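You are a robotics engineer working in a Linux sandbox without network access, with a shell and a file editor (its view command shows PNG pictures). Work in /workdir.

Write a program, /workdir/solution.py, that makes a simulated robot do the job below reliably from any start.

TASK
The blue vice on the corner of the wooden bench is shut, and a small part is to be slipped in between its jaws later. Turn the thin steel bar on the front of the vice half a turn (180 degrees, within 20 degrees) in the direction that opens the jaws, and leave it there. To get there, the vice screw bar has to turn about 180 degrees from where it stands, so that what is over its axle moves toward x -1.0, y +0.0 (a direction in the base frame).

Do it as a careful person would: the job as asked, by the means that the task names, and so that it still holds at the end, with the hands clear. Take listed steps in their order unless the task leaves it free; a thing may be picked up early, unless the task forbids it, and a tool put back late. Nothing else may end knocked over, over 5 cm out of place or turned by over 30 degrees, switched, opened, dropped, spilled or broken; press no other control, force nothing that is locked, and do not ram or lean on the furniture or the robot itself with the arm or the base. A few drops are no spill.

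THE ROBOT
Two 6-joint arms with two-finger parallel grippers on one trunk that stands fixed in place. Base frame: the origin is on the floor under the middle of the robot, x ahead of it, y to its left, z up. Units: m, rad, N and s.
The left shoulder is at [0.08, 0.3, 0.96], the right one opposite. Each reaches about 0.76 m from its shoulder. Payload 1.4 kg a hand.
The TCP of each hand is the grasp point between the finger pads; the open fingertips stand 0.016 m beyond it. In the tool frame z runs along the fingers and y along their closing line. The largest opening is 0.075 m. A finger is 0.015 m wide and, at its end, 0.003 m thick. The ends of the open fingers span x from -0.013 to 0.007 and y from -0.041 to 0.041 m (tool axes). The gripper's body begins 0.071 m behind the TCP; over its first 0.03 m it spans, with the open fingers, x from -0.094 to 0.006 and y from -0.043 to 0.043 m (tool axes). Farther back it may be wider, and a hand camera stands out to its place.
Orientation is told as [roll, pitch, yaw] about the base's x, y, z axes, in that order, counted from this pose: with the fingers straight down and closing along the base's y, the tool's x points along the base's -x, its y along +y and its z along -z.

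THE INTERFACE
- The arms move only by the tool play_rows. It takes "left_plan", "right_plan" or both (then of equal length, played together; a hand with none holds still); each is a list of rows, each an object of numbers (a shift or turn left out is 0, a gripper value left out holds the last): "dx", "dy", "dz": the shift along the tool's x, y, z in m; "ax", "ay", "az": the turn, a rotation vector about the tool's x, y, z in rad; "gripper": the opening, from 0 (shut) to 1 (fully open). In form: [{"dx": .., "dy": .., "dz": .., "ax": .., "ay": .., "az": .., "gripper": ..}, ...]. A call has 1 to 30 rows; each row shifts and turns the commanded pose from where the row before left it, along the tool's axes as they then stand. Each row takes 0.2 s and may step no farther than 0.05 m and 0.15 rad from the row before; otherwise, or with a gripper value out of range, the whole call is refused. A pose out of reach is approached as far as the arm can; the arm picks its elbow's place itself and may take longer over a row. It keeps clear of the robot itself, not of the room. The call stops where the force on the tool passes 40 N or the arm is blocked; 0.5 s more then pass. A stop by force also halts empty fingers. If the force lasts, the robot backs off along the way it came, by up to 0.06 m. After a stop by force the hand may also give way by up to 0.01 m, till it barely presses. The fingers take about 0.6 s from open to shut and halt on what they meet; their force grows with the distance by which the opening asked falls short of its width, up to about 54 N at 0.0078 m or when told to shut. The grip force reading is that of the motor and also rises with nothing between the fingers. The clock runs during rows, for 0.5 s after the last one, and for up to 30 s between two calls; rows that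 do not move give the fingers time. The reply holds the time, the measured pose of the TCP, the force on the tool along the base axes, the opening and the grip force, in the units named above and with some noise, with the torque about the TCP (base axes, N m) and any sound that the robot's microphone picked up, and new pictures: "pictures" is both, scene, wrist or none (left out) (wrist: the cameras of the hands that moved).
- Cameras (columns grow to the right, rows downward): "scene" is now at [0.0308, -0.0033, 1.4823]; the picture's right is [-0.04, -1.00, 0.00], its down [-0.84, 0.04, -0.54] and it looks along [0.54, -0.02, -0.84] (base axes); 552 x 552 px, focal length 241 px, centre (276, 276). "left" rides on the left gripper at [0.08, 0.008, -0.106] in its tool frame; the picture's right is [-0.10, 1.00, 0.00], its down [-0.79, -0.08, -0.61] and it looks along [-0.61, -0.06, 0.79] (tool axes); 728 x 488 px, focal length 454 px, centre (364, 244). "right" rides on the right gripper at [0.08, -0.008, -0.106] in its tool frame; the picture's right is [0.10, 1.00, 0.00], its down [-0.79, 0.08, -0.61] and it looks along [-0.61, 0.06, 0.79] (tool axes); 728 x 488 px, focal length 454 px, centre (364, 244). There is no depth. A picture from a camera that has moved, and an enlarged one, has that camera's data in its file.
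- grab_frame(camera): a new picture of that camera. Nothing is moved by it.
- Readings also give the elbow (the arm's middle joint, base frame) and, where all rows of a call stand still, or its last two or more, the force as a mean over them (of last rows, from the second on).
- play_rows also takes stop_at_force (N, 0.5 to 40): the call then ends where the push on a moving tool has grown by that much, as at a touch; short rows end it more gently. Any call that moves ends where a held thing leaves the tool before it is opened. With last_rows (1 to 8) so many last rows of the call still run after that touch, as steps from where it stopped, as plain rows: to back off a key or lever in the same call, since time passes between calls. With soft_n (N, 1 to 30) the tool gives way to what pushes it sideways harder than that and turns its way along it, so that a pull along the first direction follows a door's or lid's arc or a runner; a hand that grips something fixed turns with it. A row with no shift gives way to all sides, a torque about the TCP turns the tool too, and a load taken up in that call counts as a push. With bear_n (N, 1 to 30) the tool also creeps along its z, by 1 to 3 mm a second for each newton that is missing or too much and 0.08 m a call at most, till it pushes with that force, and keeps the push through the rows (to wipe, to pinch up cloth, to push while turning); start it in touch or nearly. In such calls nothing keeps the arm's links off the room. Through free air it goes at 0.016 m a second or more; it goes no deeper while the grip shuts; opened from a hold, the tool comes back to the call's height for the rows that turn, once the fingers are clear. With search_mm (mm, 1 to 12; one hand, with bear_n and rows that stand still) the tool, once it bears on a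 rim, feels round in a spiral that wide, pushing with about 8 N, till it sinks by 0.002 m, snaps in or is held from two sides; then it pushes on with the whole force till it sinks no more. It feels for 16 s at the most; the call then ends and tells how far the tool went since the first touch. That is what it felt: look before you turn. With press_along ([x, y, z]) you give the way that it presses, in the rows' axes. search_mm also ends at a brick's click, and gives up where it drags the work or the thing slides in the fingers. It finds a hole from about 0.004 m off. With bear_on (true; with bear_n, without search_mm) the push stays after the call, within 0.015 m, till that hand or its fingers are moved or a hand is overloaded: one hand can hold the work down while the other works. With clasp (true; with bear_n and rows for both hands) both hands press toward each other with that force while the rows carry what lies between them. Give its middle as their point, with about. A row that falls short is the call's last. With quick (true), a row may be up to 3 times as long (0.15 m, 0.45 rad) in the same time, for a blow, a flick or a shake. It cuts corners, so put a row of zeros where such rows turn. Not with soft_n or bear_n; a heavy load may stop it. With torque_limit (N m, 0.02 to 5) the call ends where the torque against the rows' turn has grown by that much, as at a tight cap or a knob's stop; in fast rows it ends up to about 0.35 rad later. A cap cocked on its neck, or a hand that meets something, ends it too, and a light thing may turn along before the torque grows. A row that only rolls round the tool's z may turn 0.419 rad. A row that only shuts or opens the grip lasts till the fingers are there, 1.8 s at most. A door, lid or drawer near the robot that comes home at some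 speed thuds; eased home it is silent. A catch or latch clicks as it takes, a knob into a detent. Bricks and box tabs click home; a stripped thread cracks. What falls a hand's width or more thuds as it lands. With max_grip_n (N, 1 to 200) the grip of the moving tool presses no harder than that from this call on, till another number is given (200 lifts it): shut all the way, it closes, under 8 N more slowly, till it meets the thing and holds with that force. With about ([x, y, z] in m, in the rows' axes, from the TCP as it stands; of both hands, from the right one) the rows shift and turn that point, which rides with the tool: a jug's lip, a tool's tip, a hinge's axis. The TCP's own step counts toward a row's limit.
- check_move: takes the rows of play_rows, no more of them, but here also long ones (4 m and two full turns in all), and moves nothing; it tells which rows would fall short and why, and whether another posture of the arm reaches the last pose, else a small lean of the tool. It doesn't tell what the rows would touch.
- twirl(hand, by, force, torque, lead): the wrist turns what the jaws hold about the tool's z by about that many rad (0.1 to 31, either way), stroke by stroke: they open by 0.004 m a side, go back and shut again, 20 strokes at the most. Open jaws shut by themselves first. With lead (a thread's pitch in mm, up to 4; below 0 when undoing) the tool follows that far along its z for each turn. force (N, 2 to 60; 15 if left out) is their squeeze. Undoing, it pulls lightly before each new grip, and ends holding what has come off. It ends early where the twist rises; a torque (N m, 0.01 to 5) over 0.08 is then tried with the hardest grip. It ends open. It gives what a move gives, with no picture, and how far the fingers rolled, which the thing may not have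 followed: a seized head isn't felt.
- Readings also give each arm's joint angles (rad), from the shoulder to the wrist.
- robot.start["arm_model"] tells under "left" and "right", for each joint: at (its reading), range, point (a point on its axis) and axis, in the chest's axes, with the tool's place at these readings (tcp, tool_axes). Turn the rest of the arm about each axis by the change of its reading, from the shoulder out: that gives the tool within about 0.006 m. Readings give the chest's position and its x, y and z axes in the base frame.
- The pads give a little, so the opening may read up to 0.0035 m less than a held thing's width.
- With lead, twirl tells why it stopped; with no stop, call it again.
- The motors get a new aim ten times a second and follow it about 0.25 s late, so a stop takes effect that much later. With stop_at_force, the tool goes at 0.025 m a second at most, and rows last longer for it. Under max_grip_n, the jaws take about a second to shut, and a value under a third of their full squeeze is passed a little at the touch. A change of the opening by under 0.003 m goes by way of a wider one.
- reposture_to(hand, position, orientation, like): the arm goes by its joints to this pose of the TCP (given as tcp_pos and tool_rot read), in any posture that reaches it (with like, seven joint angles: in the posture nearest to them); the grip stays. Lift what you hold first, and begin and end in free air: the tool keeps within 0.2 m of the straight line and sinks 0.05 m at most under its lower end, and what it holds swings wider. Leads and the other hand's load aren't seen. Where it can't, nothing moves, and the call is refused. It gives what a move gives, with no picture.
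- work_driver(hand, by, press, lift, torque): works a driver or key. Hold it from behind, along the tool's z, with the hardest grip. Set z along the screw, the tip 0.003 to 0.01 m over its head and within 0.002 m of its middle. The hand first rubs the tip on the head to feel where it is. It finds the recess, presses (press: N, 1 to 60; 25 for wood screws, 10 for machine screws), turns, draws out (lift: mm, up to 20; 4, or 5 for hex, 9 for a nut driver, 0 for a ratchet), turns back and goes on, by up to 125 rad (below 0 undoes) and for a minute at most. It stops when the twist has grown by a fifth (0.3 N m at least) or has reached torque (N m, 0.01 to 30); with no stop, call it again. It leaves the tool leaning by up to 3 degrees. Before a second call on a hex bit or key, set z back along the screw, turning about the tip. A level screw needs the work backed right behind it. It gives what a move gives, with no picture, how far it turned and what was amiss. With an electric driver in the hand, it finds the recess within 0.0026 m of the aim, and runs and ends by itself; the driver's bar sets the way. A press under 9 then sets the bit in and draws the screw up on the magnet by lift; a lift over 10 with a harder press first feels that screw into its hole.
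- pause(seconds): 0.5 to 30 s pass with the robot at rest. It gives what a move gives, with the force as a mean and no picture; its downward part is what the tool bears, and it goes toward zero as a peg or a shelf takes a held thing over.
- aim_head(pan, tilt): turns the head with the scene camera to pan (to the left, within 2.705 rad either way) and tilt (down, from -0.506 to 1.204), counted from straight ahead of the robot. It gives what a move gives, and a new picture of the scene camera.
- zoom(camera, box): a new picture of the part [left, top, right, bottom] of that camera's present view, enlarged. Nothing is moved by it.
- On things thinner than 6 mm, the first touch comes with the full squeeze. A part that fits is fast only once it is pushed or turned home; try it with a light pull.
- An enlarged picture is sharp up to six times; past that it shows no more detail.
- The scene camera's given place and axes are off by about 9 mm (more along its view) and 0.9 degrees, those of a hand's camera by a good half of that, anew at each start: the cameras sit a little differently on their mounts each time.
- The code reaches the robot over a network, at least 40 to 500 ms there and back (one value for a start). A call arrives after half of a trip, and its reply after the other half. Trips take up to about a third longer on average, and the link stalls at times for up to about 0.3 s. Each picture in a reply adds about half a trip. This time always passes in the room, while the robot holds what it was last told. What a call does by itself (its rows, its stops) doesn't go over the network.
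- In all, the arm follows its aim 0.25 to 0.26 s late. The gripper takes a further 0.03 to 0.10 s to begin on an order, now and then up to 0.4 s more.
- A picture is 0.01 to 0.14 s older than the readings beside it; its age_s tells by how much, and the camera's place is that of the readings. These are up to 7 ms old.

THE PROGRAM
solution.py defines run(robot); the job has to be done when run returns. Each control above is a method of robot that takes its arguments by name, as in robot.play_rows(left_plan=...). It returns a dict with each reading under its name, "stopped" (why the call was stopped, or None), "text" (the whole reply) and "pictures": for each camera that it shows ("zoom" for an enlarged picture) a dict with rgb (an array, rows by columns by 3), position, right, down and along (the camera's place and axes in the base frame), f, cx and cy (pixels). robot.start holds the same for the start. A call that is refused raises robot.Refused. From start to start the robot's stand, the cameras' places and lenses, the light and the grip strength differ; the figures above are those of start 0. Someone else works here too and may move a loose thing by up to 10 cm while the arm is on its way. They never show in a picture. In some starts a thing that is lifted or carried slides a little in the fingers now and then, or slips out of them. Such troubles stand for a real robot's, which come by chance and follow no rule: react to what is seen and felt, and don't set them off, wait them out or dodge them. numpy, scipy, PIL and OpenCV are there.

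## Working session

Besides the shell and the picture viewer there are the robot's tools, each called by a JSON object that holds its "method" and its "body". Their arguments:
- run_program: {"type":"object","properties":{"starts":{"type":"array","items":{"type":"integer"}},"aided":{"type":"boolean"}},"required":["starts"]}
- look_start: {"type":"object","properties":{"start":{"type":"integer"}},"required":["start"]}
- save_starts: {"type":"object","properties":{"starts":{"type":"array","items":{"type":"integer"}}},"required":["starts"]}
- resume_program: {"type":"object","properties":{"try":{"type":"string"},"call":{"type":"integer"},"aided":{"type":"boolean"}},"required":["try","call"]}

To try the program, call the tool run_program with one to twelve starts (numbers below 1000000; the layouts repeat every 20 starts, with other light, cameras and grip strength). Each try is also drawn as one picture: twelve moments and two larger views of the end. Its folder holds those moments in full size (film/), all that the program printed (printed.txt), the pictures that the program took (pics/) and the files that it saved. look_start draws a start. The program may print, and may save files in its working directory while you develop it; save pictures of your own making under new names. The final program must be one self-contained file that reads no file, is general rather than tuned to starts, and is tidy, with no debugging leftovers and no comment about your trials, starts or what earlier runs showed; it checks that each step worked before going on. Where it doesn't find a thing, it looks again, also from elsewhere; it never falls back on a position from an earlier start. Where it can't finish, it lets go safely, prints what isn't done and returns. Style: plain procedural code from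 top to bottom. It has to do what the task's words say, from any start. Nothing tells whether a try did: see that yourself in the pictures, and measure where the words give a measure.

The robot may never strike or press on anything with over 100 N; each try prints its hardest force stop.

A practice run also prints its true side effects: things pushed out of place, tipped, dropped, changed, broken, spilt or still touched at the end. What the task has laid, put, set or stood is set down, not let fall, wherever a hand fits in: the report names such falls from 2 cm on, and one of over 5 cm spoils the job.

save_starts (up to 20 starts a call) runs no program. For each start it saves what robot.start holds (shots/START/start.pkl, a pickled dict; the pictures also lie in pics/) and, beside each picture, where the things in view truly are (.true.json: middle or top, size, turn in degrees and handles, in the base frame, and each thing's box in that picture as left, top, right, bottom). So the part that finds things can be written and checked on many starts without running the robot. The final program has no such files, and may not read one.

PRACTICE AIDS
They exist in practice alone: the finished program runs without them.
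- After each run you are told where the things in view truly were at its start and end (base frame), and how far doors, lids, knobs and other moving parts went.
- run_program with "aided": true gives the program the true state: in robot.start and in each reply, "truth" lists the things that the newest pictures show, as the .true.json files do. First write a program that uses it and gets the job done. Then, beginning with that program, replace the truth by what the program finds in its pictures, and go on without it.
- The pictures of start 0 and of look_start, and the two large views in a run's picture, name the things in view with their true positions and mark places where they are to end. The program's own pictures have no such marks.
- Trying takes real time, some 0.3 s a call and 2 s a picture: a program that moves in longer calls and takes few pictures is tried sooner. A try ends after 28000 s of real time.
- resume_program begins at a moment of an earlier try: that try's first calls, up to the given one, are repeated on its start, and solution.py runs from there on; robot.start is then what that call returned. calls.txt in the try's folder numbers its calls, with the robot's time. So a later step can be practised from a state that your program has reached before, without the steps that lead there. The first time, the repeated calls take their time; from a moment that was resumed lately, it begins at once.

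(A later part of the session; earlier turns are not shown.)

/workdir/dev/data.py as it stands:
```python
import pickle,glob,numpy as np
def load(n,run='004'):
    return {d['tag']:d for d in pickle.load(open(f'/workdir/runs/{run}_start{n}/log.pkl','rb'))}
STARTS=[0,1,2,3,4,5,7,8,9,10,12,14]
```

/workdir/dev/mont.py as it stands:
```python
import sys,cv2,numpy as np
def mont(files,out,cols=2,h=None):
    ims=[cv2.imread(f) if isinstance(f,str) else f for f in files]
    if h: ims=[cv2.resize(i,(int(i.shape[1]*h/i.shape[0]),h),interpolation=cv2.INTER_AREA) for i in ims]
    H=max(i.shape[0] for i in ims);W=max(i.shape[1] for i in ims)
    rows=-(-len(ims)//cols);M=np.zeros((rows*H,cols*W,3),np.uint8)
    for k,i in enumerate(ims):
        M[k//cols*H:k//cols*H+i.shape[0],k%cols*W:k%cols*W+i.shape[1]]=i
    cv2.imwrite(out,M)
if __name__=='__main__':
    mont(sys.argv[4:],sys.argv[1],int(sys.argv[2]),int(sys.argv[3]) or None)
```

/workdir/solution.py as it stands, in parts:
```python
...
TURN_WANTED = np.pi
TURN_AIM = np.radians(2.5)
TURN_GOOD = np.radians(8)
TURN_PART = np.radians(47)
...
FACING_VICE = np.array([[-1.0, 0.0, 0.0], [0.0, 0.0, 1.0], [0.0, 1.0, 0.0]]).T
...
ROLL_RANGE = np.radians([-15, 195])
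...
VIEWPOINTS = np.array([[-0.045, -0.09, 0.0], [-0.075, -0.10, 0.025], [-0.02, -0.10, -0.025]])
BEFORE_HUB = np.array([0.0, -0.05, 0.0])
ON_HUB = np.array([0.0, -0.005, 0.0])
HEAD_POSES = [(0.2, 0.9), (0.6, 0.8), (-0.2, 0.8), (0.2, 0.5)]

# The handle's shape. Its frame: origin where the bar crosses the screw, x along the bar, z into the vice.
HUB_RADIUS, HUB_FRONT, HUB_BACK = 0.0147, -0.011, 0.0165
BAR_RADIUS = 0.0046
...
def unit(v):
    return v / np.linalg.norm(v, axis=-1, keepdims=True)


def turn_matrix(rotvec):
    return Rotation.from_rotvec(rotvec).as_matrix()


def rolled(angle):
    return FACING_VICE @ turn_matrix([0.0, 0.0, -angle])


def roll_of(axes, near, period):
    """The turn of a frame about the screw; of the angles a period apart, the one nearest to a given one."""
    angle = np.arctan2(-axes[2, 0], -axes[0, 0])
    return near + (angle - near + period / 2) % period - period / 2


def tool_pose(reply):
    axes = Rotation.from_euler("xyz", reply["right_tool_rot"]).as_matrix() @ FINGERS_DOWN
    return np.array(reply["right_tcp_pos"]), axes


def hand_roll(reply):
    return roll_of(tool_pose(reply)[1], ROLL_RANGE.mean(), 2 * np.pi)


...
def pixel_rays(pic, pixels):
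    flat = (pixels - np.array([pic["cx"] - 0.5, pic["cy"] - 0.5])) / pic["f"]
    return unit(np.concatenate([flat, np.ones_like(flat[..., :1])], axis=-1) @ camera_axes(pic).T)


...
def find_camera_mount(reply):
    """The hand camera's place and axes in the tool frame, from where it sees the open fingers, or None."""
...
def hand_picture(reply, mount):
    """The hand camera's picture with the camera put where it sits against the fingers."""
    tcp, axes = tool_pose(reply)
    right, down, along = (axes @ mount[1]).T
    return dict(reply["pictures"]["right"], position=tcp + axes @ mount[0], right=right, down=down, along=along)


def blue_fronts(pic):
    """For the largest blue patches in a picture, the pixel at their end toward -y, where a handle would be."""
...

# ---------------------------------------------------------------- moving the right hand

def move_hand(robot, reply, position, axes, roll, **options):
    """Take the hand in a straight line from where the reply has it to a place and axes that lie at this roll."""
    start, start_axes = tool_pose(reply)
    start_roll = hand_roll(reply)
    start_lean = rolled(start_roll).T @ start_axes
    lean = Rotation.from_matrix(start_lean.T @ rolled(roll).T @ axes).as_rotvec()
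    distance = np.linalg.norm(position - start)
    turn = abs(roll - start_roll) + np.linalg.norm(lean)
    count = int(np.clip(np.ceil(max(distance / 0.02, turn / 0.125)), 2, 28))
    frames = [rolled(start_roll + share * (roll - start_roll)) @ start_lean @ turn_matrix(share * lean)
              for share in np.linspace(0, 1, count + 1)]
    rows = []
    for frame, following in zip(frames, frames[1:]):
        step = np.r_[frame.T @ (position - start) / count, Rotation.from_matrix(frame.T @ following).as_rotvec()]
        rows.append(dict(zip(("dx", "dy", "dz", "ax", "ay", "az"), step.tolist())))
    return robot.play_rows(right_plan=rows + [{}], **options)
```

```bash
cd /workdir; python3 - <<'EOF'
s=open('solution.py').read()
s=s[:s.index('# ---------------------------------------------------------------- moving the right hand')]
s=s.replace('''def hand_roll(reply):
    return roll_of(tool_pose(reply)[1], ROLL_RANGE.mean(), 2 * np.pi)
''','''def hand_roll(axes):
    return roll_of(axes, ROLL_RANGE.mean(), 2 * np.pi)
''')
s=s.replace('''HEAD_POSES = [(0.2, 0.9), (0.6, 0.8), (-0.2, 0.8), (0.2, 0.5)]
''','''
HEAD_POSES = [(0.2, 0.9), (0.6, 0.8), (-0.2, 0.8), (0.2, 0.5)]
RIGHT_SHOULDER, ARM_REACH = np.array([0.08, -0.3, 0.96]), 0.76
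''')
s+='''# ---------------------------------------------------------------- moving the right hand

def move_hand(robot, reply, position, axes, **options):
    """Take the hand in a straight line from where the reply has it, rolling the way that the wrist allows."""
    start, start_axes = tool_pose(reply)
    start_roll, roll = hand_roll(start_axes), hand_roll(axes)
    start_lean = rolled(start_roll).T @ start_axes
    lean = Rotation.from_matrix(start_lean.T @ rolled(roll).T @ axes).as_rotvec()
    distance = np.linalg.norm(position - start)
    turn = abs(roll - start_roll) + np.linalg.norm(lean)
    count = int(np.clip(np.ceil(max(distance / 0.02, turn / 0.125)), 2, 29))
    frames = [rolled(start_roll + share * (roll - start_roll)) @ start_lean @ turn_matrix(share * lean)
              for share in np.linspace(0, 1, count + 1)]
    rows = []
    for frame, following in zip(frames, frames[1:]):
        step = np.r_[frame.T @ (position - start) / count, Rotation.from_matrix(frame.T @ following).as_rotvec()]
        rows.append(dict(zip(("dx", "dy", "dz", "ax", "ay", "az"), step.tolist())))
    return robot.play_rows(right_plan=rows + [{}], **options)


def move_freely(robot, reply, position, axes, **options):
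    """A move through free air, which nothing should stop."""
    reply = move_hand(robot, reply, position, axes, **options)
    if reply["stopped"]:
        raise RuntimeError(f"the hand was stopped on its way ({reply['stopped']})")
    return reply


def holds_hub(reply):
    return abs(reply["right_grip_width"] - 2 * HUB_RADIUS) < 0.004 and reply["right_finger_force"] > 15


def let_go(robot):
    """Open the fingers and draw them straight back off the handle."""
    for _ in range(3):
        if robot.play_rows(right_plan=[{"gripper": 1.0}])["right_grip_width"] > 0.07:
            return robot.play_rows(right_plan=[{"dz": -0.0125}] * 4)
    raise RuntimeError("the fingers do not open")


# ---------------------------------------------------------------- the steps of the job

def spot_with_head(robot, pic):
    """Enlarge the front of each blue thing till one shows the handle; gives its middle and the box, or None."""
    half = int(0.19 * pic["f"])
    height, width = pic["rgb"].shape[:2]
    for pixel in blue_fronts(pic):
        col, row = np.clip(pixel, half, [width - half, height - half]).astype(int).tolist()
        box = [col - half, row - half, col + half, row + half]
        enlarged = robot.zoom(camera="scene", box=box)["pictures"]["zoom"]
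        guess = pic["position"] + ARM_REACH * pixel_rays(pic, pixel) - [0.0, HUB_BACK, 0.0]
        found = find_handle(enlarged, guess, 0.0, 0.05, 0.36)
        if found and np.linalg.norm(found[0] - RIGHT_SHOULDER) < ARM_REACH:
            return found[0], box
    return None


def view_with_hand(robot, reply, mount, hub, angle):
    """Look at the handle from in front, from one viewpoint after another till it is found."""
    for offset in VIEWPOINTS:
        reply = move_freely(robot, reply, hub + offset, FACING_VICE, pictures="wrist")
        mount = mount or find_camera_mount(reply)
        found = mount and find_handle(hand_picture(reply, mount), hub, angle, 0.06, 0.3)
        if found:
            return reply, mount, found
    return reply, mount, None


def locate_handle(robot):
    """Find the handle with the head and then with the hand; where either fails, look again another way."""
    reply, mount, pic = robot.start, None, robot.start["pictures"]["scene"]
    for head_pose in [None] + HEAD_POSES:
        if head_pose:
            pic = robot.aim_head(pan=head_pose[0], tilt=head_pose[1])["pictures"]["scene"]
        spotted = spot_with_head(robot, pic)
        if spotted:
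            reply, mount, found = view_with_hand(robot, reply, mount, spotted[0], 0.0)
            if found:
                return reply, mount, found, spotted
    raise RuntimeError("the vice's bar was not found")


def choose_roll(angle, goal):
    """The roll with the fingers across the bar that leaves the wrist the most of the turn still needed."""
    rolls = sorted((angle + half_turns * np.pi for half_turns in range(-2, 3)), key=abs)
    rolls = [roll for roll in rolls if ROLL_RANGE[0] <= roll <= ROLL_RANGE[1]]
    return max(rolls, key=lambda roll: round(abs(np.clip(roll + goal - angle, *ROLL_RANGE) - roll), 2))


def grip_handle(robot, reply, mount, hub, angle, roll):
    """Line the open fingers up on the handle's middle and shut them; gives the reply and what was last seen."""
    reply = move_freely(robot, reply, hub + BEFORE_HUB, rolled(roll), pictures="wrist")
    found = find_handle(hand_picture(reply, mount), hub, angle, 0.03, 0.15)
    for allowed_miss in (0.003, 0.004, 0.005, 0.007):
        if not found:
            break
        reply = move_hand(robot, reply, found[0] + ON_HUB, rolled(roll), stop_at_force=20, pictures="wrist")
        found = find_handle(hand_picture(reply, mount), *found, 0.02, 0.12)
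        if found and np.abs(found[0] + ON_HUB - tool_pose(reply)[0]).max() < allowed_miss:
            reply = robot.play_rows(right_plan=[{"gripper": 0.0}, {}], pictures="wrist")
            return reply, find_handle(hand_picture(reply, mount), *found, 0.02, 0.12) or found
    return reply, (hub, angle)


def turn_handle(robot, reply, mount, hub, angle, goal):
    """Roll the hand about the screw, part by part, and measure the bar after each; gives the bar's angle."""
    for _ in range(8):
        tcp, axes = tool_pose(reply)
        roll = hand_roll(axes)
        left = np.clip(roll + goal - angle, *ROLL_RANGE) - roll
        if abs(left) < TURN_AIM:
            break
        part = left / np.ceil(abs(left) / TURN_PART)
        count = int(np.ceil(abs(part) / 0.1))
        reply = robot.play_rows(right_plan=[{"az": float(-part / count)}] * count + [{}],
                                about=(axes.T @ (hub - tcp)).tolist(), torque_limit=1.5, pictures="wrist")
        angle += hand_roll(tool_pose(reply)[1]) - roll
        found = find_handle(hand_picture(reply, mount), hub, angle, 0.02, 0.12)
        hub, angle = found or (hub, angle)
        if reply["stopped"] or not found or not holds_hub(reply):
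            print(f"The turn was cut short: {reply['stopped'] or 'the handle is not where it was held'}.")
            break
    return angle


def jaw_travel(robot, hub_before, box):
    """How far the head camera sees the handle, which rides on the front jaw, come out; None if it can't."""
    pic = robot.zoom(camera="scene", box=box)["pictures"]["zoom"]
    found = find_handle(pic, hub_before, 0.0, 0.015, 0.06)
    if not found:
        return None
    distance = np.linalg.norm(hub_before - pic["position"])
    return hub_before[1] - (pic["position"] + distance * unit(found[0] - pic["position"]))[1]


def open_vice(robot):
    reply, mount, (hub, angle), spotted = locate_handle(robot)
    start_angle, goal = angle, angle + TURN_WANTED

    for _ in range(5):
        reply, (hub, angle) = grip_handle(robot, reply, mount, hub, angle, choose_roll(angle, goal))
        if holds_hub(reply):
            angle = turn_handle(robot, reply, mount, hub, angle, goal)
        else:
            print("The handle was not gripped.")
        reply, mount, found = view_with_hand(robot, let_go(robot), mount, hub, angle)
        if not found:
            raise RuntimeError(f"the bar was lost from sight, turned by about {np.degrees(angle - start_angle):.0f}"
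                               " of 180 degrees")
        hub, angle = found
        if abs(goal - angle) < TURN_GOOD:
            break

    move_freely(robot, reply, *tool_pose(robot.start))
    verdict = "Done" if abs(goal - angle) < TURN_GOOD else "Not done"
    print(f"{verdict}: the bar is turned by {np.degrees(angle - start_angle):.0f} degrees of the 180 wanted.")
    travel = jaw_travel(robot, *spotted)
    if travel is None or travel < 0.001:
        print("The head camera could not confirm that the jaws have opened.")
    else:
        print(f"The jaws have opened by {1000 * travel:.1f} mm.")


def run(robot):
    try:
        open_vice(robot)
    except (RuntimeError, robot.Refused) as trouble:
        print(f"Not finished: {trouble}.")
        try:
            let_go(robot)
        except (RuntimeError, robot.Refused) as trouble:
            print(f"The hand could not be drawn back: {trouble}.")
'''
open('solution.py','w').write(s)
EOF
cp solution.py dev/clean.py
cat > dev/mkdebug.py <<'EOF'
# builds solution.py = dev/clean.py + logging wrappers (development only)
import sys
s=open('/workdir/dev/clean.py').read()
extra=open(sys.argv[1]).read() if len(sys.argv)>1 else ''
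s+='''

_log=open('trace.txt','w')
_snap=snap_outline; _best=[0]
def snap_outline(*a):
    r=_snap(*a); _best[0]=max(_best[0],r[2]); return r
_fh=find_handle
def find_handle(pic,guess,ag,across,ds):
    import time
    _best[0]=0; t=time.process_time(); r=_fh(pic,guess,ag,across,ds)
    print('  find',across,'score %.2f'%_best[0],r and (np.round(r[0]*1000,1).tolist(),round(float(np.degrees(r[1])),1)),'%.1fs'%(time.process_time()-t),file=_log,flush=True)
    return r
class _R:
    def __init__(s,r): s.r=r; s.start=r.start; s.Refused=r.Refused
    def __getattr__(s,n):
        def f(**k):
            r=getattr(s.r,n)(**k)
            if 'right_tcp_pos' in r:
                p,R=tool_pose(r)
                print(n,len(k.get('right_plan',[])),r['time_s'],np.round(p*1000,1).tolist(),'roll %.1f'%np.degrees(hand_roll(R)),'z',np.round(np.degrees(R[[0,2],2]),1).tolist(),'F',r['right_force'],'T',r['right_ft_torque'],r['right_grip_width'],r['right_finger_force'],'q6',r['right_joint angles'][5],r['stopped'],file=_log,flush=True)
            return r
        return f
_run=run
def run(robot):
    _run(_R(robot))
'''+extra
open('/workdir/solution.py','w').write(s)
EOF
python3 dev/mkdebug.py; python3 -m pyflakes dev/clean.py 2>&1 | head
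```

```text
python3.13: No module named pyflakes
```

{"method": "run_program", "body": {"starts": [4,5,14]}}

```text
start 4: the program ran to its end; ended at 57 s after 14 calls; force stops 0; side effects: none; picture: runs/005_start4/film.png
truly, at the start (base frame, m): vice screw bar middle [0.48, 0.15, 0.926], turned to -0.0 degrees (shut 0.0, open 200.0); vice jaw middle [0.48, 0.225, 0.95], slid to -0.0 (shut 0.0, open 0.08)
truly, at the end (base frame, m): vice screw bar middle [0.48, 0.147, 0.926], turned to 181.6 degrees (shut 0.0, open 200.0); vice jaw middle [0.48, 0.222, 0.95], slid to 0.003 (shut 0.0, open 0.08)
truly, parts that move: vice screw bar turns from 0 (shut) to 200 (open) degrees: -0 at the start, -0 to 181.6 on the way, 181.6 at the end; vice jaw slides from 0 (shut) to 80 (open) mm: -0 at the start, -0 to 3 on the way, 3 at the end
Done: the bar is turned by 182 degrees of the 180 wanted.
The jaws have opened by 2.9 mm.

start 5: the program ran to its end; ended at 49 s after 14 calls; force stops 0; side effects: none; picture: runs/005_start5/film.png
truly, at the start (base frame, m): vice screw bar middle [0.53, 0.05, 0.926], turned to -0.0 degrees (shut 0.0, open 200.0); vice jaw middle [0.53, 0.125, 0.95], slid to -0.0 (shut 0.0, open 0.08); memory module middle [0.534, 0.601, 1.039], turned 178.0 degrees; third left parts cabinet drawer middle [0.534, 0.635, 0.982], slid to 0.0 (shut 0.0, open 0.125); second left parts cabinet drawer middle [0.534, 0.635, 1.055], slid to 0.0 (shut 0.0, open 0.125)
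truly, at the end (base frame, m): vice screw bar middle [0.53, 0.047, 0.926], turned to 178.8 degrees (shut 0.0, open 200.0); vice jaw middle [0.53, 0.122, 0.95], slid to 0.003 (shut 0.0, open 0.08); memory module middle [0.534, 0.601, 1.039], turned 178.0 degrees; third left parts cabinet drawer middle [0.534, 0.635, 0.982], slid to 0.0 (shut 0.0, open 0.125); second left parts cabinet drawer middle [0.534, 0.635, 1.055], slid to 0.0 (shut 0.0, open 0.125)
truly, parts that move: vice screw bar turns from 0 (shut) to 200 (open) degrees: -0 at the start, -0 to 178.8 on the way, 178.8 at the end; vice jaw slides from 0 (shut) to 80 (open) mm: -0 at the start, -0 to 3 on the way, 3 at the end; third left parts cabinet drawer slides from 0 (shut) to 125 (open) mm: 0 at the start, 0 to 0 on the way, 0 at the end; second left parts cabinet drawer slides from 0 (shut) to 125 (open) mm: 0 at the start, 0 to 0 on the way, 0 at the end; bottom left parts cabinet drawer slides from 0 (shut) to 125 (open) mm: 0 at the start, 0 to 0 on the way, 0 at the end
Done: the bar is turned by 179 degrees of the 180 wanted.
The jaws have opened by 2.9 mm.

start 14: the program ran to its end; ended at 53 s after 15 calls; force stops 0; side effects: none; picture: runs/005_start14/film.png
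truly, at the start (base frame, m): vice screw bar middle [0.48, 0.1, 0.926], turned to -0.0 degrees (shut 0.0, open 200.0); vice jaw middle [0.48, 0.175, 0.95], slid to -0.0 (shut 0.0, open 0.08); spare wireless card middle [0.484, 0.661, 0.966], turned -180.0 degrees; memory module middle [0.484, 0.651, 1.039], turned 178.0 degrees; third left parts cabinet drawer middle [0.484, 0.685, 0.982], slid to 0.0 (shut 0.0, open 0.125)
truly, at the end (base frame, m): vice screw bar middle [0.48, 0.097, 0.926], turned to 180.8 degrees (shut 0.0, open 200.0); vice jaw middle [0.48, 0.172, 0.95], slid to 0.003 (shut 0.0, open 0.08); spare wireless card middle [0.484, 0.661, 0.966], turned -180.0 degrees; memory module middle [0.484, 0.651, 1.039], turned 178.0 degrees; third left parts cabinet drawer middle [0.484, 0.685, 0.982], slid to 0.0 (shut 0.0, open 0.125)
truly, parts that move: vice screw bar turns from 0 (shut) to 200 (open) degrees: -0 at the start, -0 to 180.8 on the way, 180.8 at the end; vice jaw slides from 0 (shut) to 80 (open) mm: -0 at the start, -0 to 3 on the way, 3 at the end; third left parts cabinet drawer slides from 0 (shut) to 125 (open) mm: 0 at the start, 0 to 0 on the way, 0 at the end; bottom left parts cabinet drawer slides from 0 (shut) to 125 (open) mm: 0 at the start, 0 to 0 on the way, 0 at the end
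Done: the bar is turned by 181 degrees of the 180 wanted.
The jaws have opened by 3.0 mm.
```

```bash
cd /workdir; cat runs/005_start5/trace.txt | sed 's/play_rows/pr/' | cut -c1-190; ls runs/005_start5/pics/*.png | xargs -n1 basename | tr '\n' ' '; P=runs/005_start5/pics; python3 dev/mont.py m.png 4 240 $(ls $P/*_right.png | tail -n +2 | head -12)
```

```text
  find 0.05 score 0.85 ([520.0, 59.1, 920.5], -1.5) 2.0s
pr 16 6.0 [476.5, -31.4, 926.0] roll 0.4 z [0.8, 0.1] F [0.1, 0.3, 2.1] T [0.0, 0.03, -0.04] 0.0749 0.0 q6 0.232 None
  find 0.06 score 0.77 ([535.4, 49.9, 921.6], -1.8) 1.8s
pr 5 9.9 [532.8, -0.6, 921.4] roll -1.7 z [-0.9, -0.1] F [-5.9, -1.8, 1.2] T [0.01, -0.06, 0.02] 0.0749 0.0 q6 0.236 None
  find 0.03 score 0.79 ([539.2, 51.8, 924.1], -1.5) 1.4s
pr 4 14.1 [538.9, 46.1, 924.4] roll -1.6 z [-0.3, 0.0] F [-5.5, -2.0, 1.5] T [0.04, -0.09, 0.03] 0.0749 0.1 q6 0.326 None
  find 0.02 score 0.84 ([538.0, 49.1, 924.2], -1.6) 1.3s
pr 2 16.8 [540.0, 46.6, 924.7] roll -1.6 z [0.1, 0.0] F [-4.3, -1.0, 2.3] T [-0.76, -0.14, -0.13] 0.0293 54.9 q6 0.333 None
  find 0.02 score 0.83 ([538.9, 50.4, 924.5], -1.5) 1.3s
pr 9 20.5 [538.7, 45.9, 926.4] roll 40.1 z [-0.7, 0.3] F [-1.4, -0.7, 2.3] T [-0.92, 0.02, -0.98] 0.0294 54.7 q6 0.325 None
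  find 0.02 score 0.77 ([540.2, 52.3, 927.6], 39.9) 1.5s
pr 10 24.6 [536.1, 45.4, 926.1] roll 85.9 z [-1.3, 0.3] F [-2.3, -2.0, 2.2] T [-0.03, 0.09, -1.36] 0.0293 55.0 q6 0.332 None
  find 0.02 score 0.77 ([536.1, 46.9, 923.5], 86.1) 1.4s
pr 10 28.6 [533.9, 45.1, 923.7] roll 134.6 z [-2.1, 0.5] F [-1.0, -2.8, 1.0] T [0.03, 0.18, 0.07] 0.0291 55.7 q6 0.34 None
  find 0.02 score 0.67 ([533.2, 49.4, 923.5], 135.1) 1.6s
pr 9 32.6 [533.7, 44.7, 920.8] roll 176.8 z [-2.2, -0.1] F [-3.1, -4.5, 4.2] T [-1.01, 0.2, 0.31] 0.029 54.8 q6 0.347 None
  find 0.02 score 0.82 ([533.1, 49.1, 920.4], 176.7) 1.5s
pr 1 36.2 [533.4, 43.9, 921.2] roll 176.8 z [-2.4, 0.0] F [-0.6, 0.3, -1.1] T [0.05, 0.01, -0.03] 0.0744 0.2 q6 0.34 None
pr 4 37.5 [540.3, 0.0, 911.4] roll 175.9 z [-2.2, -0.3] F [2.1, 1.8, -0.3] T [-0.04, 0.09, -0.08] 0.0744 0.1 q6 0.251 None
pr 26 43.3 [495.9, -39.4, 931.9] roll 1.5 z [-0.2, 0.1] F [1.5, 1.0, -0.1] T [-0.01, -0.01, -0.03] 0.0744 0.1 q6 0.19 None
  find 0.06 score 0.76 ([537.7, 44.4, 922.8], 177.1) 2.2s
pr 16 49.2 [393.2, -300.8, 880.0] roll -1.2 z [-1.2, -57.3] F [1.9, 0.3, -0.3] T [0.06, -0.02, 0.02] 0.0744 0.1 q6 1.567 None
  find 0.015 score 0.87 ([520.4, 56.2, 920.1], -2.8) 1.6s
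000_left.png 000_right.png 000_scene.png 001_zoom.png 002_right.png 004_right.png 005_right.png 007_right.png 008_right.png 010_right.png 011_right.png 013_right.png 017_right.png 021_zoom.png 
```

View /workdir/m.png

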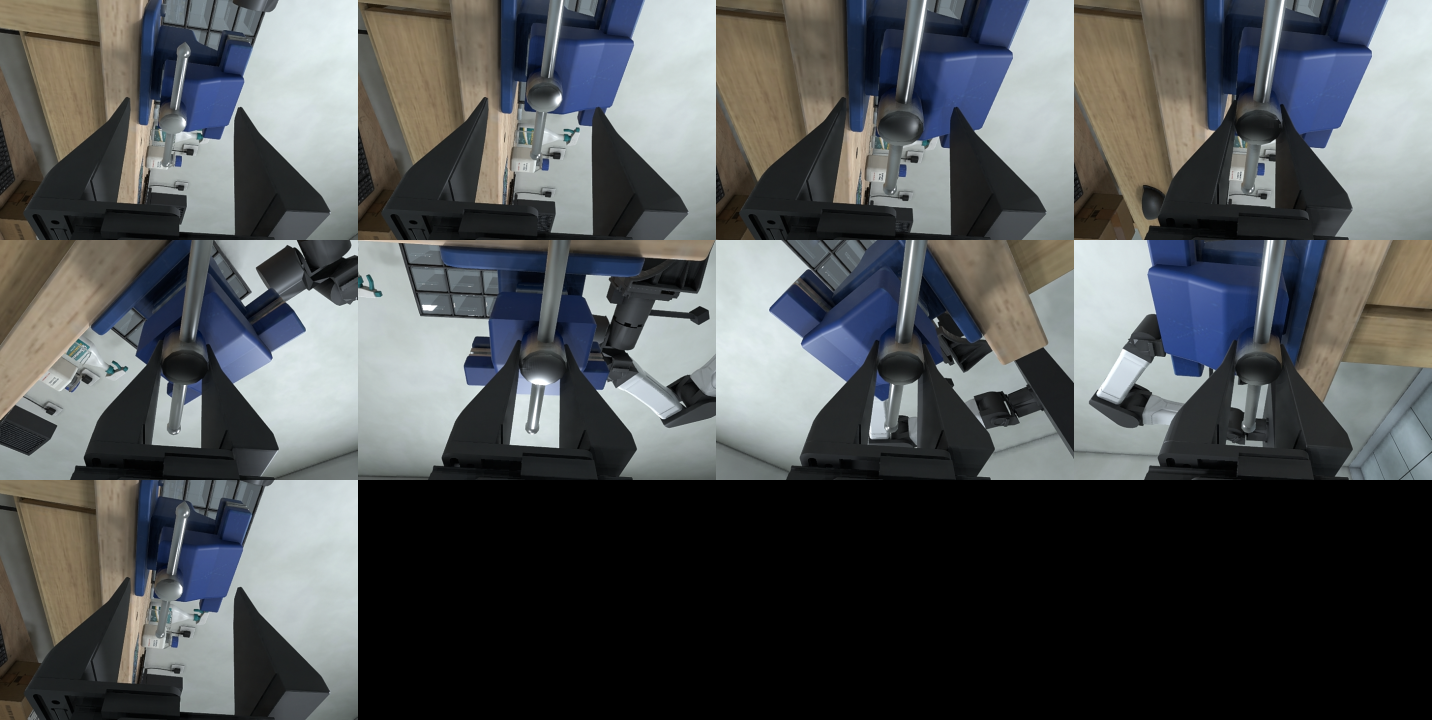

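```bash
cd /workdir; cat > dev/t7.py <<'EOF'
import sys,pickle,json; sys.path.insert(0,'/workdir/dev')
import clean as C, numpy as np, cv2
from data import *
best=[0];sn=C.snap_outline
def snap(*a):
    r=sn(*a);best[0]=max(best[0],r[2]);return r
C.snap_outline=snap
def sc(*a):
    best[0]=0;C.find_handle(*a);return round(float(best[0]),2)
neg=[];negs=[]
for n in STARTS[:8]:
    L=load(n);pic=L['look']['pictures']['right'];c=np.array(L['look']['bar']['centre'])
    for d in ([0,0,-0.11],[0.13,0,0.0],[0,0,0.11]): neg.append(sc(pic,c+d,0,0.06,0.3))
    pic=L['zoom0']['pictures']['zoom']
    for d in ([0,0.08,0],[0,0.12,0.0],[-0.09,0.09,0]): negs.append(sc(pic,c+d,0,0.045,0.36))
print('wrist, wrong place',sorted(neg)[::-1]);print('head, wrong place',sorted(negs)[::-1])
for n in range(20):
    s=pickle.load(open(f'/workdir/shots/{n}/start.pkl','rb'));pic=s['pictures']['scene']
    b=[t for t in json.load(open(f'/workdir/shots/{n}/pics/000_scene.true.json'))['things'] if t['name']=='vice screw bar'][0]
    f=C.blue_fronts(pic);g=pic['position']+0.76*C.pixel_rays(pic,f[0])-[0,C.HUB_BACK,0]
    d=np.array(b['centre'])-pic['position'];d=C.unit(d)*0.76+pic['position']
    print(len(f),round(1000*np.linalg.norm(g-d)),end=' | ')
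EOF
python3 dev/t7.py
```

```text
wrist, wrong place [0.6, 0.58, 0.58, 0.58, 0.58, 0.57, 0.56, 0.53, 0.42, 0.41, 0.41, 0.39, 0.39, 0.37, 0.36, 0.36, 0.36, 0.35, 0.34, 0.34, 0.33, 0.31, 0.31, 0.28]
head, wrong place [0.58, 0.57, 0.54, 0.54, 0.53, 0.53, 0.52, 0.52, 0.52, 0.52, 0.51, 0.51, 0.51, 0.5, 0.5, 0.49, 0.49, 0.48, 0.47, 0.47, 0.44, 0.43, 0.43, 0.42]
3 9 | 3 10 | 3 5 | 3 18 | 1 9 | 3 18 | 1 7 | 3 16 | 1 17 | 3 29 | 3 14 | 3 16 | 3 7 | 3 20 | 3 16 | 2 6 | 1 14 | 2 6 | 3 14 | 1 10 | 
```

{"method": "run_program", "body": {"starts": [100,104,108,103,107,111,115,116,101,102]}}

```text
start 100: the program ran to its end; ended at 58 s after 14 calls; force stops 0; side effects: none; picture: runs/006_start100/film.png
truly, at the start (base frame, m): vice screw bar middle [0.48, 0.15, 0.926], turned to -0.0 degrees (shut 0.0, open 200.0); vice jaw middle [0.48, 0.225, 0.95], slid to -0.0 (shut 0.0, open 0.08)
truly, at the end (base frame, m): vice screw bar middle [0.48, 0.147, 0.926], turned to 180.6 degrees (shut 0.0, open 200.0); vice jaw middle [0.48, 0.222, 0.95], slid to 0.003 (shut 0.0, open 0.08)
truly, parts that move: vice screw bar turns from 0 (shut) to 200 (open) degrees: -0 at the start, -0 to 180.6 on the way, 180.6 at the end; vice jaw slides from 0 (shut) to 80 (open) mm: -0 at the start, -0 to 3 on the way, 3 at the end
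Done: the bar is turned by 181 degrees of the 180 wanted.
The jaws have opened by 3.0 mm.

start 104: the program ran to its end; ended at 57 s after 14 calls; force stops 0; side effects: none; picture: runs/006_start104/film.png
truly, at the start (base frame, m): vice screw bar middle [0.48, 0.15, 0.926], turned to -0.0 degrees (shut 0.0, open 200.0); vice jaw middle [0.48, 0.225, 0.95], slid to -0.0 (shut 0.0, open 0.08)
truly, at the end (base frame, m): vice screw bar middle [0.48, 0.147, 0.926], turned to 181.4 degrees (shut 0.0, open 200.0); vice jaw middle [0.48, 0.222, 0.95], slid to 0.003 (shut 0.0, open 0.08)
truly, parts that move: vice screw bar turns from 0 (shut) to 200 (open) degrees: -0 at the start, -0 to 181.4 on the way, 181.4 at the end; vice jaw slides from 0 (shut) to 80 (open) mm: -0 at the start, -0 to 3 on the way, 3 at the end
Done: the bar is turned by 181 degrees of the 180 wanted.
The jaws have opened by 3.0 mm.

start 108: the program ran to its end; ended at 64 s after 14 calls; force stops 0; side effects: none; picture: runs/006_start108/film.png
truly, at the start (base frame, m): vice screw bar middle [0.48, 0.15, 0.926], turned to -0.0 degrees (shut 0.0, open 200.0); vice jaw middle [0.48, 0.225, 0.95], slid to -0.0 (shut 0.0, open 0.08)
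truly, at the end (base frame, m): vice screw bar middle [0.48, 0.147, 0.926], turned to 180.9 degrees (shut 0.0, open 200.0); vice jaw middle [0.48, 0.222, 0.95], slid to 0.003 (shut 0.0, open 0.08)
truly, parts that move: vice screw bar turns from 0 (shut) to 200 (open) degrees: -0 at the start, -0 to 180.9 on the way, 180.9 at the end; vice jaw slides from 0 (shut) to 80 (open) mm: -0 at the start, -0 to 3 on the way, 3 at the end
Done: the bar is turned by 181 degrees of the 180 wanted.
The jaws have opened by 2.9 mm.

start 103: the program ran to its end; ended at 56 s after 14 calls; force stops 0; side effects: none; picture: runs/006_start103/film.png
truly, at the start (base frame, m): vice screw bar middle [0.48, 0.1, 0.926], turned to -0.0 degrees (shut 0.0, open 200.0); vice jaw middle [0.48, 0.175, 0.95], slid to -0.0 (shut 0.0, open 0.08); memory module middle [0.484, 0.651, 1.039], turned 178.0 degrees; third left parts cabinet drawer middle [0.484, 0.685, 0.982], slid to 0.0 (shut 0.0, open 0.125)
truly, at the end (base frame, m): vice screw bar middle [0.48, 0.097, 0.926], turned to 179.7 degrees (shut 0.0, open 200.0); vice jaw middle [0.48, 0.172, 0.95], slid to 0.003 (shut 0.0, open 0.08); memory module middle [0.484, 0.651, 1.039], turned 178.0 degrees; third left parts cabinet drawer middle [0.484, 0.685, 0.982], slid to 0.0 (shut 0.0, open 0.125)
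truly, parts that move: vice screw bar turns from 0 (shut) to 200 (open) degrees: -0 at the start, -0 to 179.7 on the way, 179.7 at the end; vice jaw slides from 0 (shut) to 80 (open) mm: -0 at the start, -0 to 3 on the way, 3 at the end; third left parts cabinet drawer slides from 0 (shut) to 125 (open) mm: 0 at the start, 0 to 0 on the way, 0 at the end; bottom left parts cabinet drawer slides from 0 (shut) to 125 (open) mm: 0 at the start, 0 to 0 on the way, 0 at the end
Done: the bar is turned by 180 degrees of the 180 wanted.
The jaws have opened by 3.0 mm.

start 107: the program ran to its end; ended at 56 s after 14 calls; force stops 0; side effects: none; picture: runs/006_start107/film.png
truly, at the start (base frame, m): vice screw bar middle [0.48, 0.1, 0.926], turned to -0.0 degrees (shut 0.0, open 200.0); vice jaw middle [0.48, 0.175, 0.95], slid to -0.0 (shut 0.0, open 0.08); third left parts cabinet drawer middle [0.484, 0.685, 0.982], slid to 0.0 (shut 0.0, open 0.125)
truly, at the end (base frame, m): vice screw bar middle [0.48, 0.097, 0.926], turned to 181.8 degrees (shut 0.0, open 200.0); vice jaw middle [0.48, 0.172, 0.95], slid to 0.003 (shut 0.0, open 0.08); third left parts cabinet drawer middle [0.484, 0.685, 0.982], slid to 0.0 (shut 0.0, open 0.125)
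truly, parts that move: vice screw bar turns from 0 (shut) to 200 (open) degrees: -0 at the start, -0 to 181.8 on the way, 181.8 at the end; vice jaw slides from 0 (shut) to 80 (open) mm: -0 at the start, -0 to 3 on the way, 3 at the end; third left parts cabinet drawer slides from 0 (shut) to 125 (open) mm: 0 at the start, 0 to 0 on the way, 0 at the end; bottom left parts cabinet drawer slides from 0 (shut) to 125 (open) mm: 0 at the start, 0 to 0 on the way, 0 at the end
Done: the bar is turned by 182 degrees of the 180 wanted.
The jaws have opened by 3.1 mm.

start 111: the program ran to its end; ended at 64 s after 15 calls; force stops 0; side effects: none; picture: runs/006_start111/film.png
truly, at the start (base frame, m): vice screw bar middle [0.48, 0.1, 0.926], turned to -0.0 degrees (shut 0.0, open 200.0); vice jaw middle [0.48, 0.175, 0.95], slid to -0.0 (shut 0.0, open 0.08); spare wireless card middle [0.484, 0.661, 0.966], turned -180.0 degrees; memory module middle [0.484, 0.651, 1.039], turned 178.0 degrees; bottom left parts cabinet drawer middle [0.484, 0.685, 0.909], slid to 0.0 (shut 0.0, open 0.125); third left parts cabinet drawer middle [0.484, 0.685, 0.982], slid to 0.0 (shut 0.0, open 0.125)
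truly, at the end (base frame, m): vice screw bar middle [0.48, 0.097, 0.926], turned to 183.3 degrees (shut 0.0, open 200.0); vice jaw middle [0.48, 0.172, 0.95], slid to 0.0031 (shut 0.0, open 0.08); memory module middle [0.484, 0.651, 1.039], turned 178.0 degrees; bottom left parts cabinet drawer middle [0.484, 0.685, 0.909], slid to 0.0 (shut 0.0, open 0.125); third left parts cabinet drawer middle [0.484, 0.685, 0.982], slid to 0.0 (shut 0.0, open 0.125)
truly, parts that move: vice screw bar turns from 0 (shut) to 200 (open) degrees: -0 at the start, -0 to 183.3 on the way, 183.3 at the end; vice jaw slides from 0 (shut) to 80 (open) mm: -0 at the start, -0 to 3.1 on the way, 3.1 at the end; bottom left parts cabinet drawer slides from 0 (shut) to 125 (open) mm: 0 at the start, 0 to 0 on the way, 0 at the end; third left parts cabinet drawer slides from 0 (shut) to 125 (open) mm: 0 at the start, 0 to 0 on the way, 0 at the end
Done: the bar is turned by 183 degrees of the 180 wanted.
The jaws have opened by 3.0 mm.

start 115: the program ran to its end; ended at 58 s after 14 calls; force stops 0; side effects: none; picture: runs/006_start115/film.png
truly, at the start (base frame, m): vice screw bar middle [0.48, 0.1, 0.926], turned to -0.0 degrees (shut 0.0, open 200.0); vice jaw middle [0.48, 0.175, 0.95], slid to -0.0 (shut 0.0, open 0.08); spare wireless card middle [0.484, 0.661, 0.966], turned -180.0 degrees; memory module middle [0.484, 0.651, 1.039], turned 178.0 degrees; bottom left parts cabinet drawer middle [0.484, 0.685, 0.909], slid to 0.0 (shut 0.0, open 0.125); third left parts cabinet drawer middle [0.484, 0.685, 0.982], slid to 0.0 (shut 0.0, open 0.125)
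truly, at the end (base frame, m): vice screw bar middle [0.48, 0.097, 0.926], turned to 178.8 degrees (shut 0.0, open 200.0); vice jaw middle [0.48, 0.172, 0.95], slid to 0.003 (shut 0.0, open 0.08); spare wireless card middle [0.484, 0.661, 0.966], turned -180.0 degrees; memory module middle [0.484, 0.651, 1.039], turned 178.0 degrees; bottom left parts cabinet drawer middle [0.484, 0.685, 0.909], slid to 0.0 (shut 0.0, open 0.125); third left parts cabinet drawer middle [0.484, 0.685, 0.982], slid to 0.0 (shut 0.0, open 0.125)
truly, parts that move: vice screw bar turns from 0 (shut) to 200 (open) degrees: -0 at the start, -0 to 178.8 on the way, 178.8 at the end; vice jaw slides from 0 (shut) to 80 (open) mm: -0 at the start, -0 to 3 on the way, 3 at the end; bottom left parts cabinet drawer slides from 0 (shut) to 125 (open) mm: 0 at the start, 0 to 0 on the way, 0 at the end; third left parts cabinet drawer slides from 0 (shut) to 125 (open) mm: 0 at the start, 0 to 0 on the way, 0 at the end
Done: the bar is turned by 179 degrees of the 180 wanted.
The jaws have opened by 2.9 mm.

start 116: the program ran to its end; ended at 58 s after 15 calls; force stops 0; side effects: none; picture: runs/006_start116/film.png
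truly, at the start (base frame, m): vice screw bar middle [0.48, 0.1, 0.926], turned to -0.0 degrees (shut 0.0, open 200.0); vice jaw middle [0.48, 0.175, 0.95], slid to -0.0 (shut 0.0, open 0.08); memory module middle [0.484, 0.651, 1.039], turned 178.0 degrees; third left parts cabinet drawer middle [0.484, 0.685, 0.982], slid to 0.0 (shut 0.0, open 0.125)
truly, at the end (base frame, m): vice screw bar middle [0.48, 0.097, 0.926], turned to 180.7 degrees (shut 0.0, open 200.0); vice jaw middle [0.48, 0.172, 0.95], slid to 0.003 (shut 0.0, open 0.08); memory module middle [0.484, 0.651, 1.039], turned 178.0 degrees; third left parts cabinet drawer middle [0.484, 0.685, 0.982], slid to 0.0 (shut 0.0, open 0.125)
truly, parts that move: vice screw bar turns from 0 (shut) to 200 (open) degrees: -0 at the start, -0 to 180.7 on the way, 180.7 at the end; vice jaw slides from 0 (shut) to 80 (open) mm: -0 at the start, -0 to 3 on the way, 3 at the end; third left parts cabinet drawer slides from 0 (shut) to 125 (open) mm: 0 at the start, 0 to 0 on the way, 0 at the end; bottom left parts cabinet drawer slides from 0 (shut) to 125 (open) mm: 0 at the start, 0 to 0 on the way, 0 at the end
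Done: the bar is turned by 181 degrees of the 180 wanted.
The jaws have opened by 3.0 mm.

start 101: the program ran to its end; ended at 61 s after 14 calls; force stops 0; side effects: none; picture: runs/006_start101/film.png
truly, at the start (base frame, m): vice screw bar middle [0.53, 0.05, 0.926], turned to -0.0 degrees (shut 0.0, open 200.0); vice jaw middle [0.53, 0.125, 0.95], slid to -0.0 (shut 0.0, open 0.08); bottom left parts cabinet drawer middle [0.534, 0.635, 0.909], slid to 0.0 (shut 0.0, open 0.125); third left parts cabinet drawer middle [0.534, 0.635, 0.982], slid to 0.0 (shut 0.0, open 0.125)
truly, at the end (base frame, m): vice screw bar middle [0.53, 0.047, 0.926], turned to 178.2 degrees (shut 0.0, open 200.0); vice jaw middle [0.53, 0.122, 0.95], slid to 0.003 (shut 0.0, open 0.08); bottom left parts cabinet drawer middle [0.534, 0.635, 0.909], slid to 0.0 (shut 0.0, open 0.125); third left parts cabinet drawer middle [0.534, 0.635, 0.982], slid to 0.0 (shut 0.0, open 0.125)
truly, parts that move: vice screw bar turns from 0 (shut) to 200 (open) degrees: -0 at the start, -0 to 178.2 on the way, 178.2 at the end; vice jaw slides from 0 (shut) to 80 (open) mm: -0 at the start, -0 to 3 on the way, 3 at the end; bottom left parts cabinet drawer slides from 0 (shut) to 125 (open) mm: 0 at the start, 0 to 0 on the way, 0 at the end; third left parts cabinet drawer slides from 0 (shut) to 125 (open) mm: 0 at the start, 0 to 0 on the way, 0 at the end; second left parts cabinet drawer slides from 0 (shut) to 125 (open) mm: 0 at the start, 0 to 0 on the way, 0 at the end
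Done: the bar is turned by 178 degrees of the 180 wanted.
The jaws have opened by 2.9 mm.

start 102: the program ran to its end; ended at 58 s after 14 calls; force stops 0; side effects: none; picture: runs/006_start102/film.png
truly, at the start (base frame, m): vice screw bar middle [0.43, 0.1, 0.926], turned to -0.0 degrees (shut 0.0, open 200.0); memory module middle [0.434, 0.651, 1.039], turned 178.0 degrees; second left parts cabinet drawer middle [0.434, 0.685, 1.055], slid to 0.0 (shut 0.0, open 0.125); third left parts cabinet drawer middle [0.434, 0.685, 0.982], slid to 0.0 (shut 0.0, open 0.125); top left parts cabinet drawer middle [0.434, 0.685, 1.128], slid to 0.0 (shut 0.0, open 0.125); bottom left parts cabinet drawer middle [0.434, 0.685, 0.909], slid to 0.0 (shut 0.0, open 0.125); memory module middle [0.531, 0.651, 1.039], turned 180.0 degrees; vice jaw middle [0.43, 0.175, 0.95], slid to -0.0 (shut 0.0, open 0.08); second second parts cabinet drawer middle [0.532, 0.685, 1.055], slid to 0.0 (shut 0.0, open 0.125); third second parts cabinet drawer middle [0.532, 0.685, 0.982], slid to 0.0 (shut 0.0, open 0.125); laptop hard disk middle [0.532, 0.687, 0.968], turned 90.0 degrees; top second parts cabinet drawer middle [0.532, 0.685, 1.128], slid to 0.0 (shut 0.0, open 0.125); bottom second parts cabinet drawer middle [0.532, 0.685, 0.909], slid to 0.0 (shut 0.0, open 0.125)
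truly, at the end (base frame, m): vice screw bar middle [0.43, 0.097, 0.926], turned to 180.4 degrees (shut 0.0, open 200.0); second left parts cabinet drawer middle [0.434, 0.685, 1.055], slid to 0.0 (shut 0.0, open 0.125); third left parts cabinet drawer middle [0.434, 0.685, 0.982], slid to 0.0 (shut 0.0, open 0.125); top left parts cabinet drawer middle [0.434, 0.685, 1.128], slid to 0.0 (shut 0.0, open 0.125); bottom left parts cabinet drawer middle [0.434, 0.685, 0.909], slid to 0.0 (shut 0.0, open 0.125); memory module middle [0.531, 0.651, 1.039], turned 180.0 degrees; vice jaw middle [0.43, 0.172, 0.95], slid to 0.003 (shut 0.0, open 0.08); second second parts cabinet drawer middle [0.532, 0.685, 1.055], slid to 0.0 (shut 0.0, open 0.125); third second parts cabinet drawer middle [0.532, 0.685, 0.982], slid to 0.0 (shut 0.0, open 0.125); laptop hard disk middle [0.532, 0.687, 0.968], turned 90.0 degrees; top second parts cabinet drawer middle [0.532, 0.685, 1.128], slid to 0.0 (shut 0.0, open 0.125); bottom second parts cabinet drawer middle [0.532, 0.685, 0.909], slid to 0.0 (shut 0.0, open 0.125)
truly, parts that move: vice screw bar turns from 0 (shut) to 200 (open) degrees: -0 at the start, -0 to 180.4 on the way, 180.4 at the end; second left parts cabinet drawer slides from 0 (shut) to 125 (open) mm: 0 at the start, 0 to 0 on the way, 0 at the end; third left parts cabinet drawer slides from 0 (shut) to 125 (open) mm: 0 at the start, 0 to 0 on the way, 0 at the end; top left parts cabinet drawer slides from 0 (shut) to 125 (open) mm: 0 at the start, 0 to 0 on the way, 0 at the end; bottom left parts cabinet drawer slides from 0 (shut) to 125 (open) mm: 0 at the start, 0 to 0 on the way, 0 at the end; vice jaw slides from 0 (shut) to 80 (open) mm: -0 at the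 start, -0 to 3 on the way, 3 at the end; second second parts cabinet drawer slides from 0 (shut) to 125 (open) mm: 0 at the start, 0 to 0 on the way, 0 at the end; third second parts cabinet drawer slides from 0 (shut) to 125 (open) mm: 0 at the start, 0 to 0 on the way, 0 at the end
Done: the bar is turned by 181 degrees of the 180 wanted.
The jaws have opened by 3.0 mm.
```

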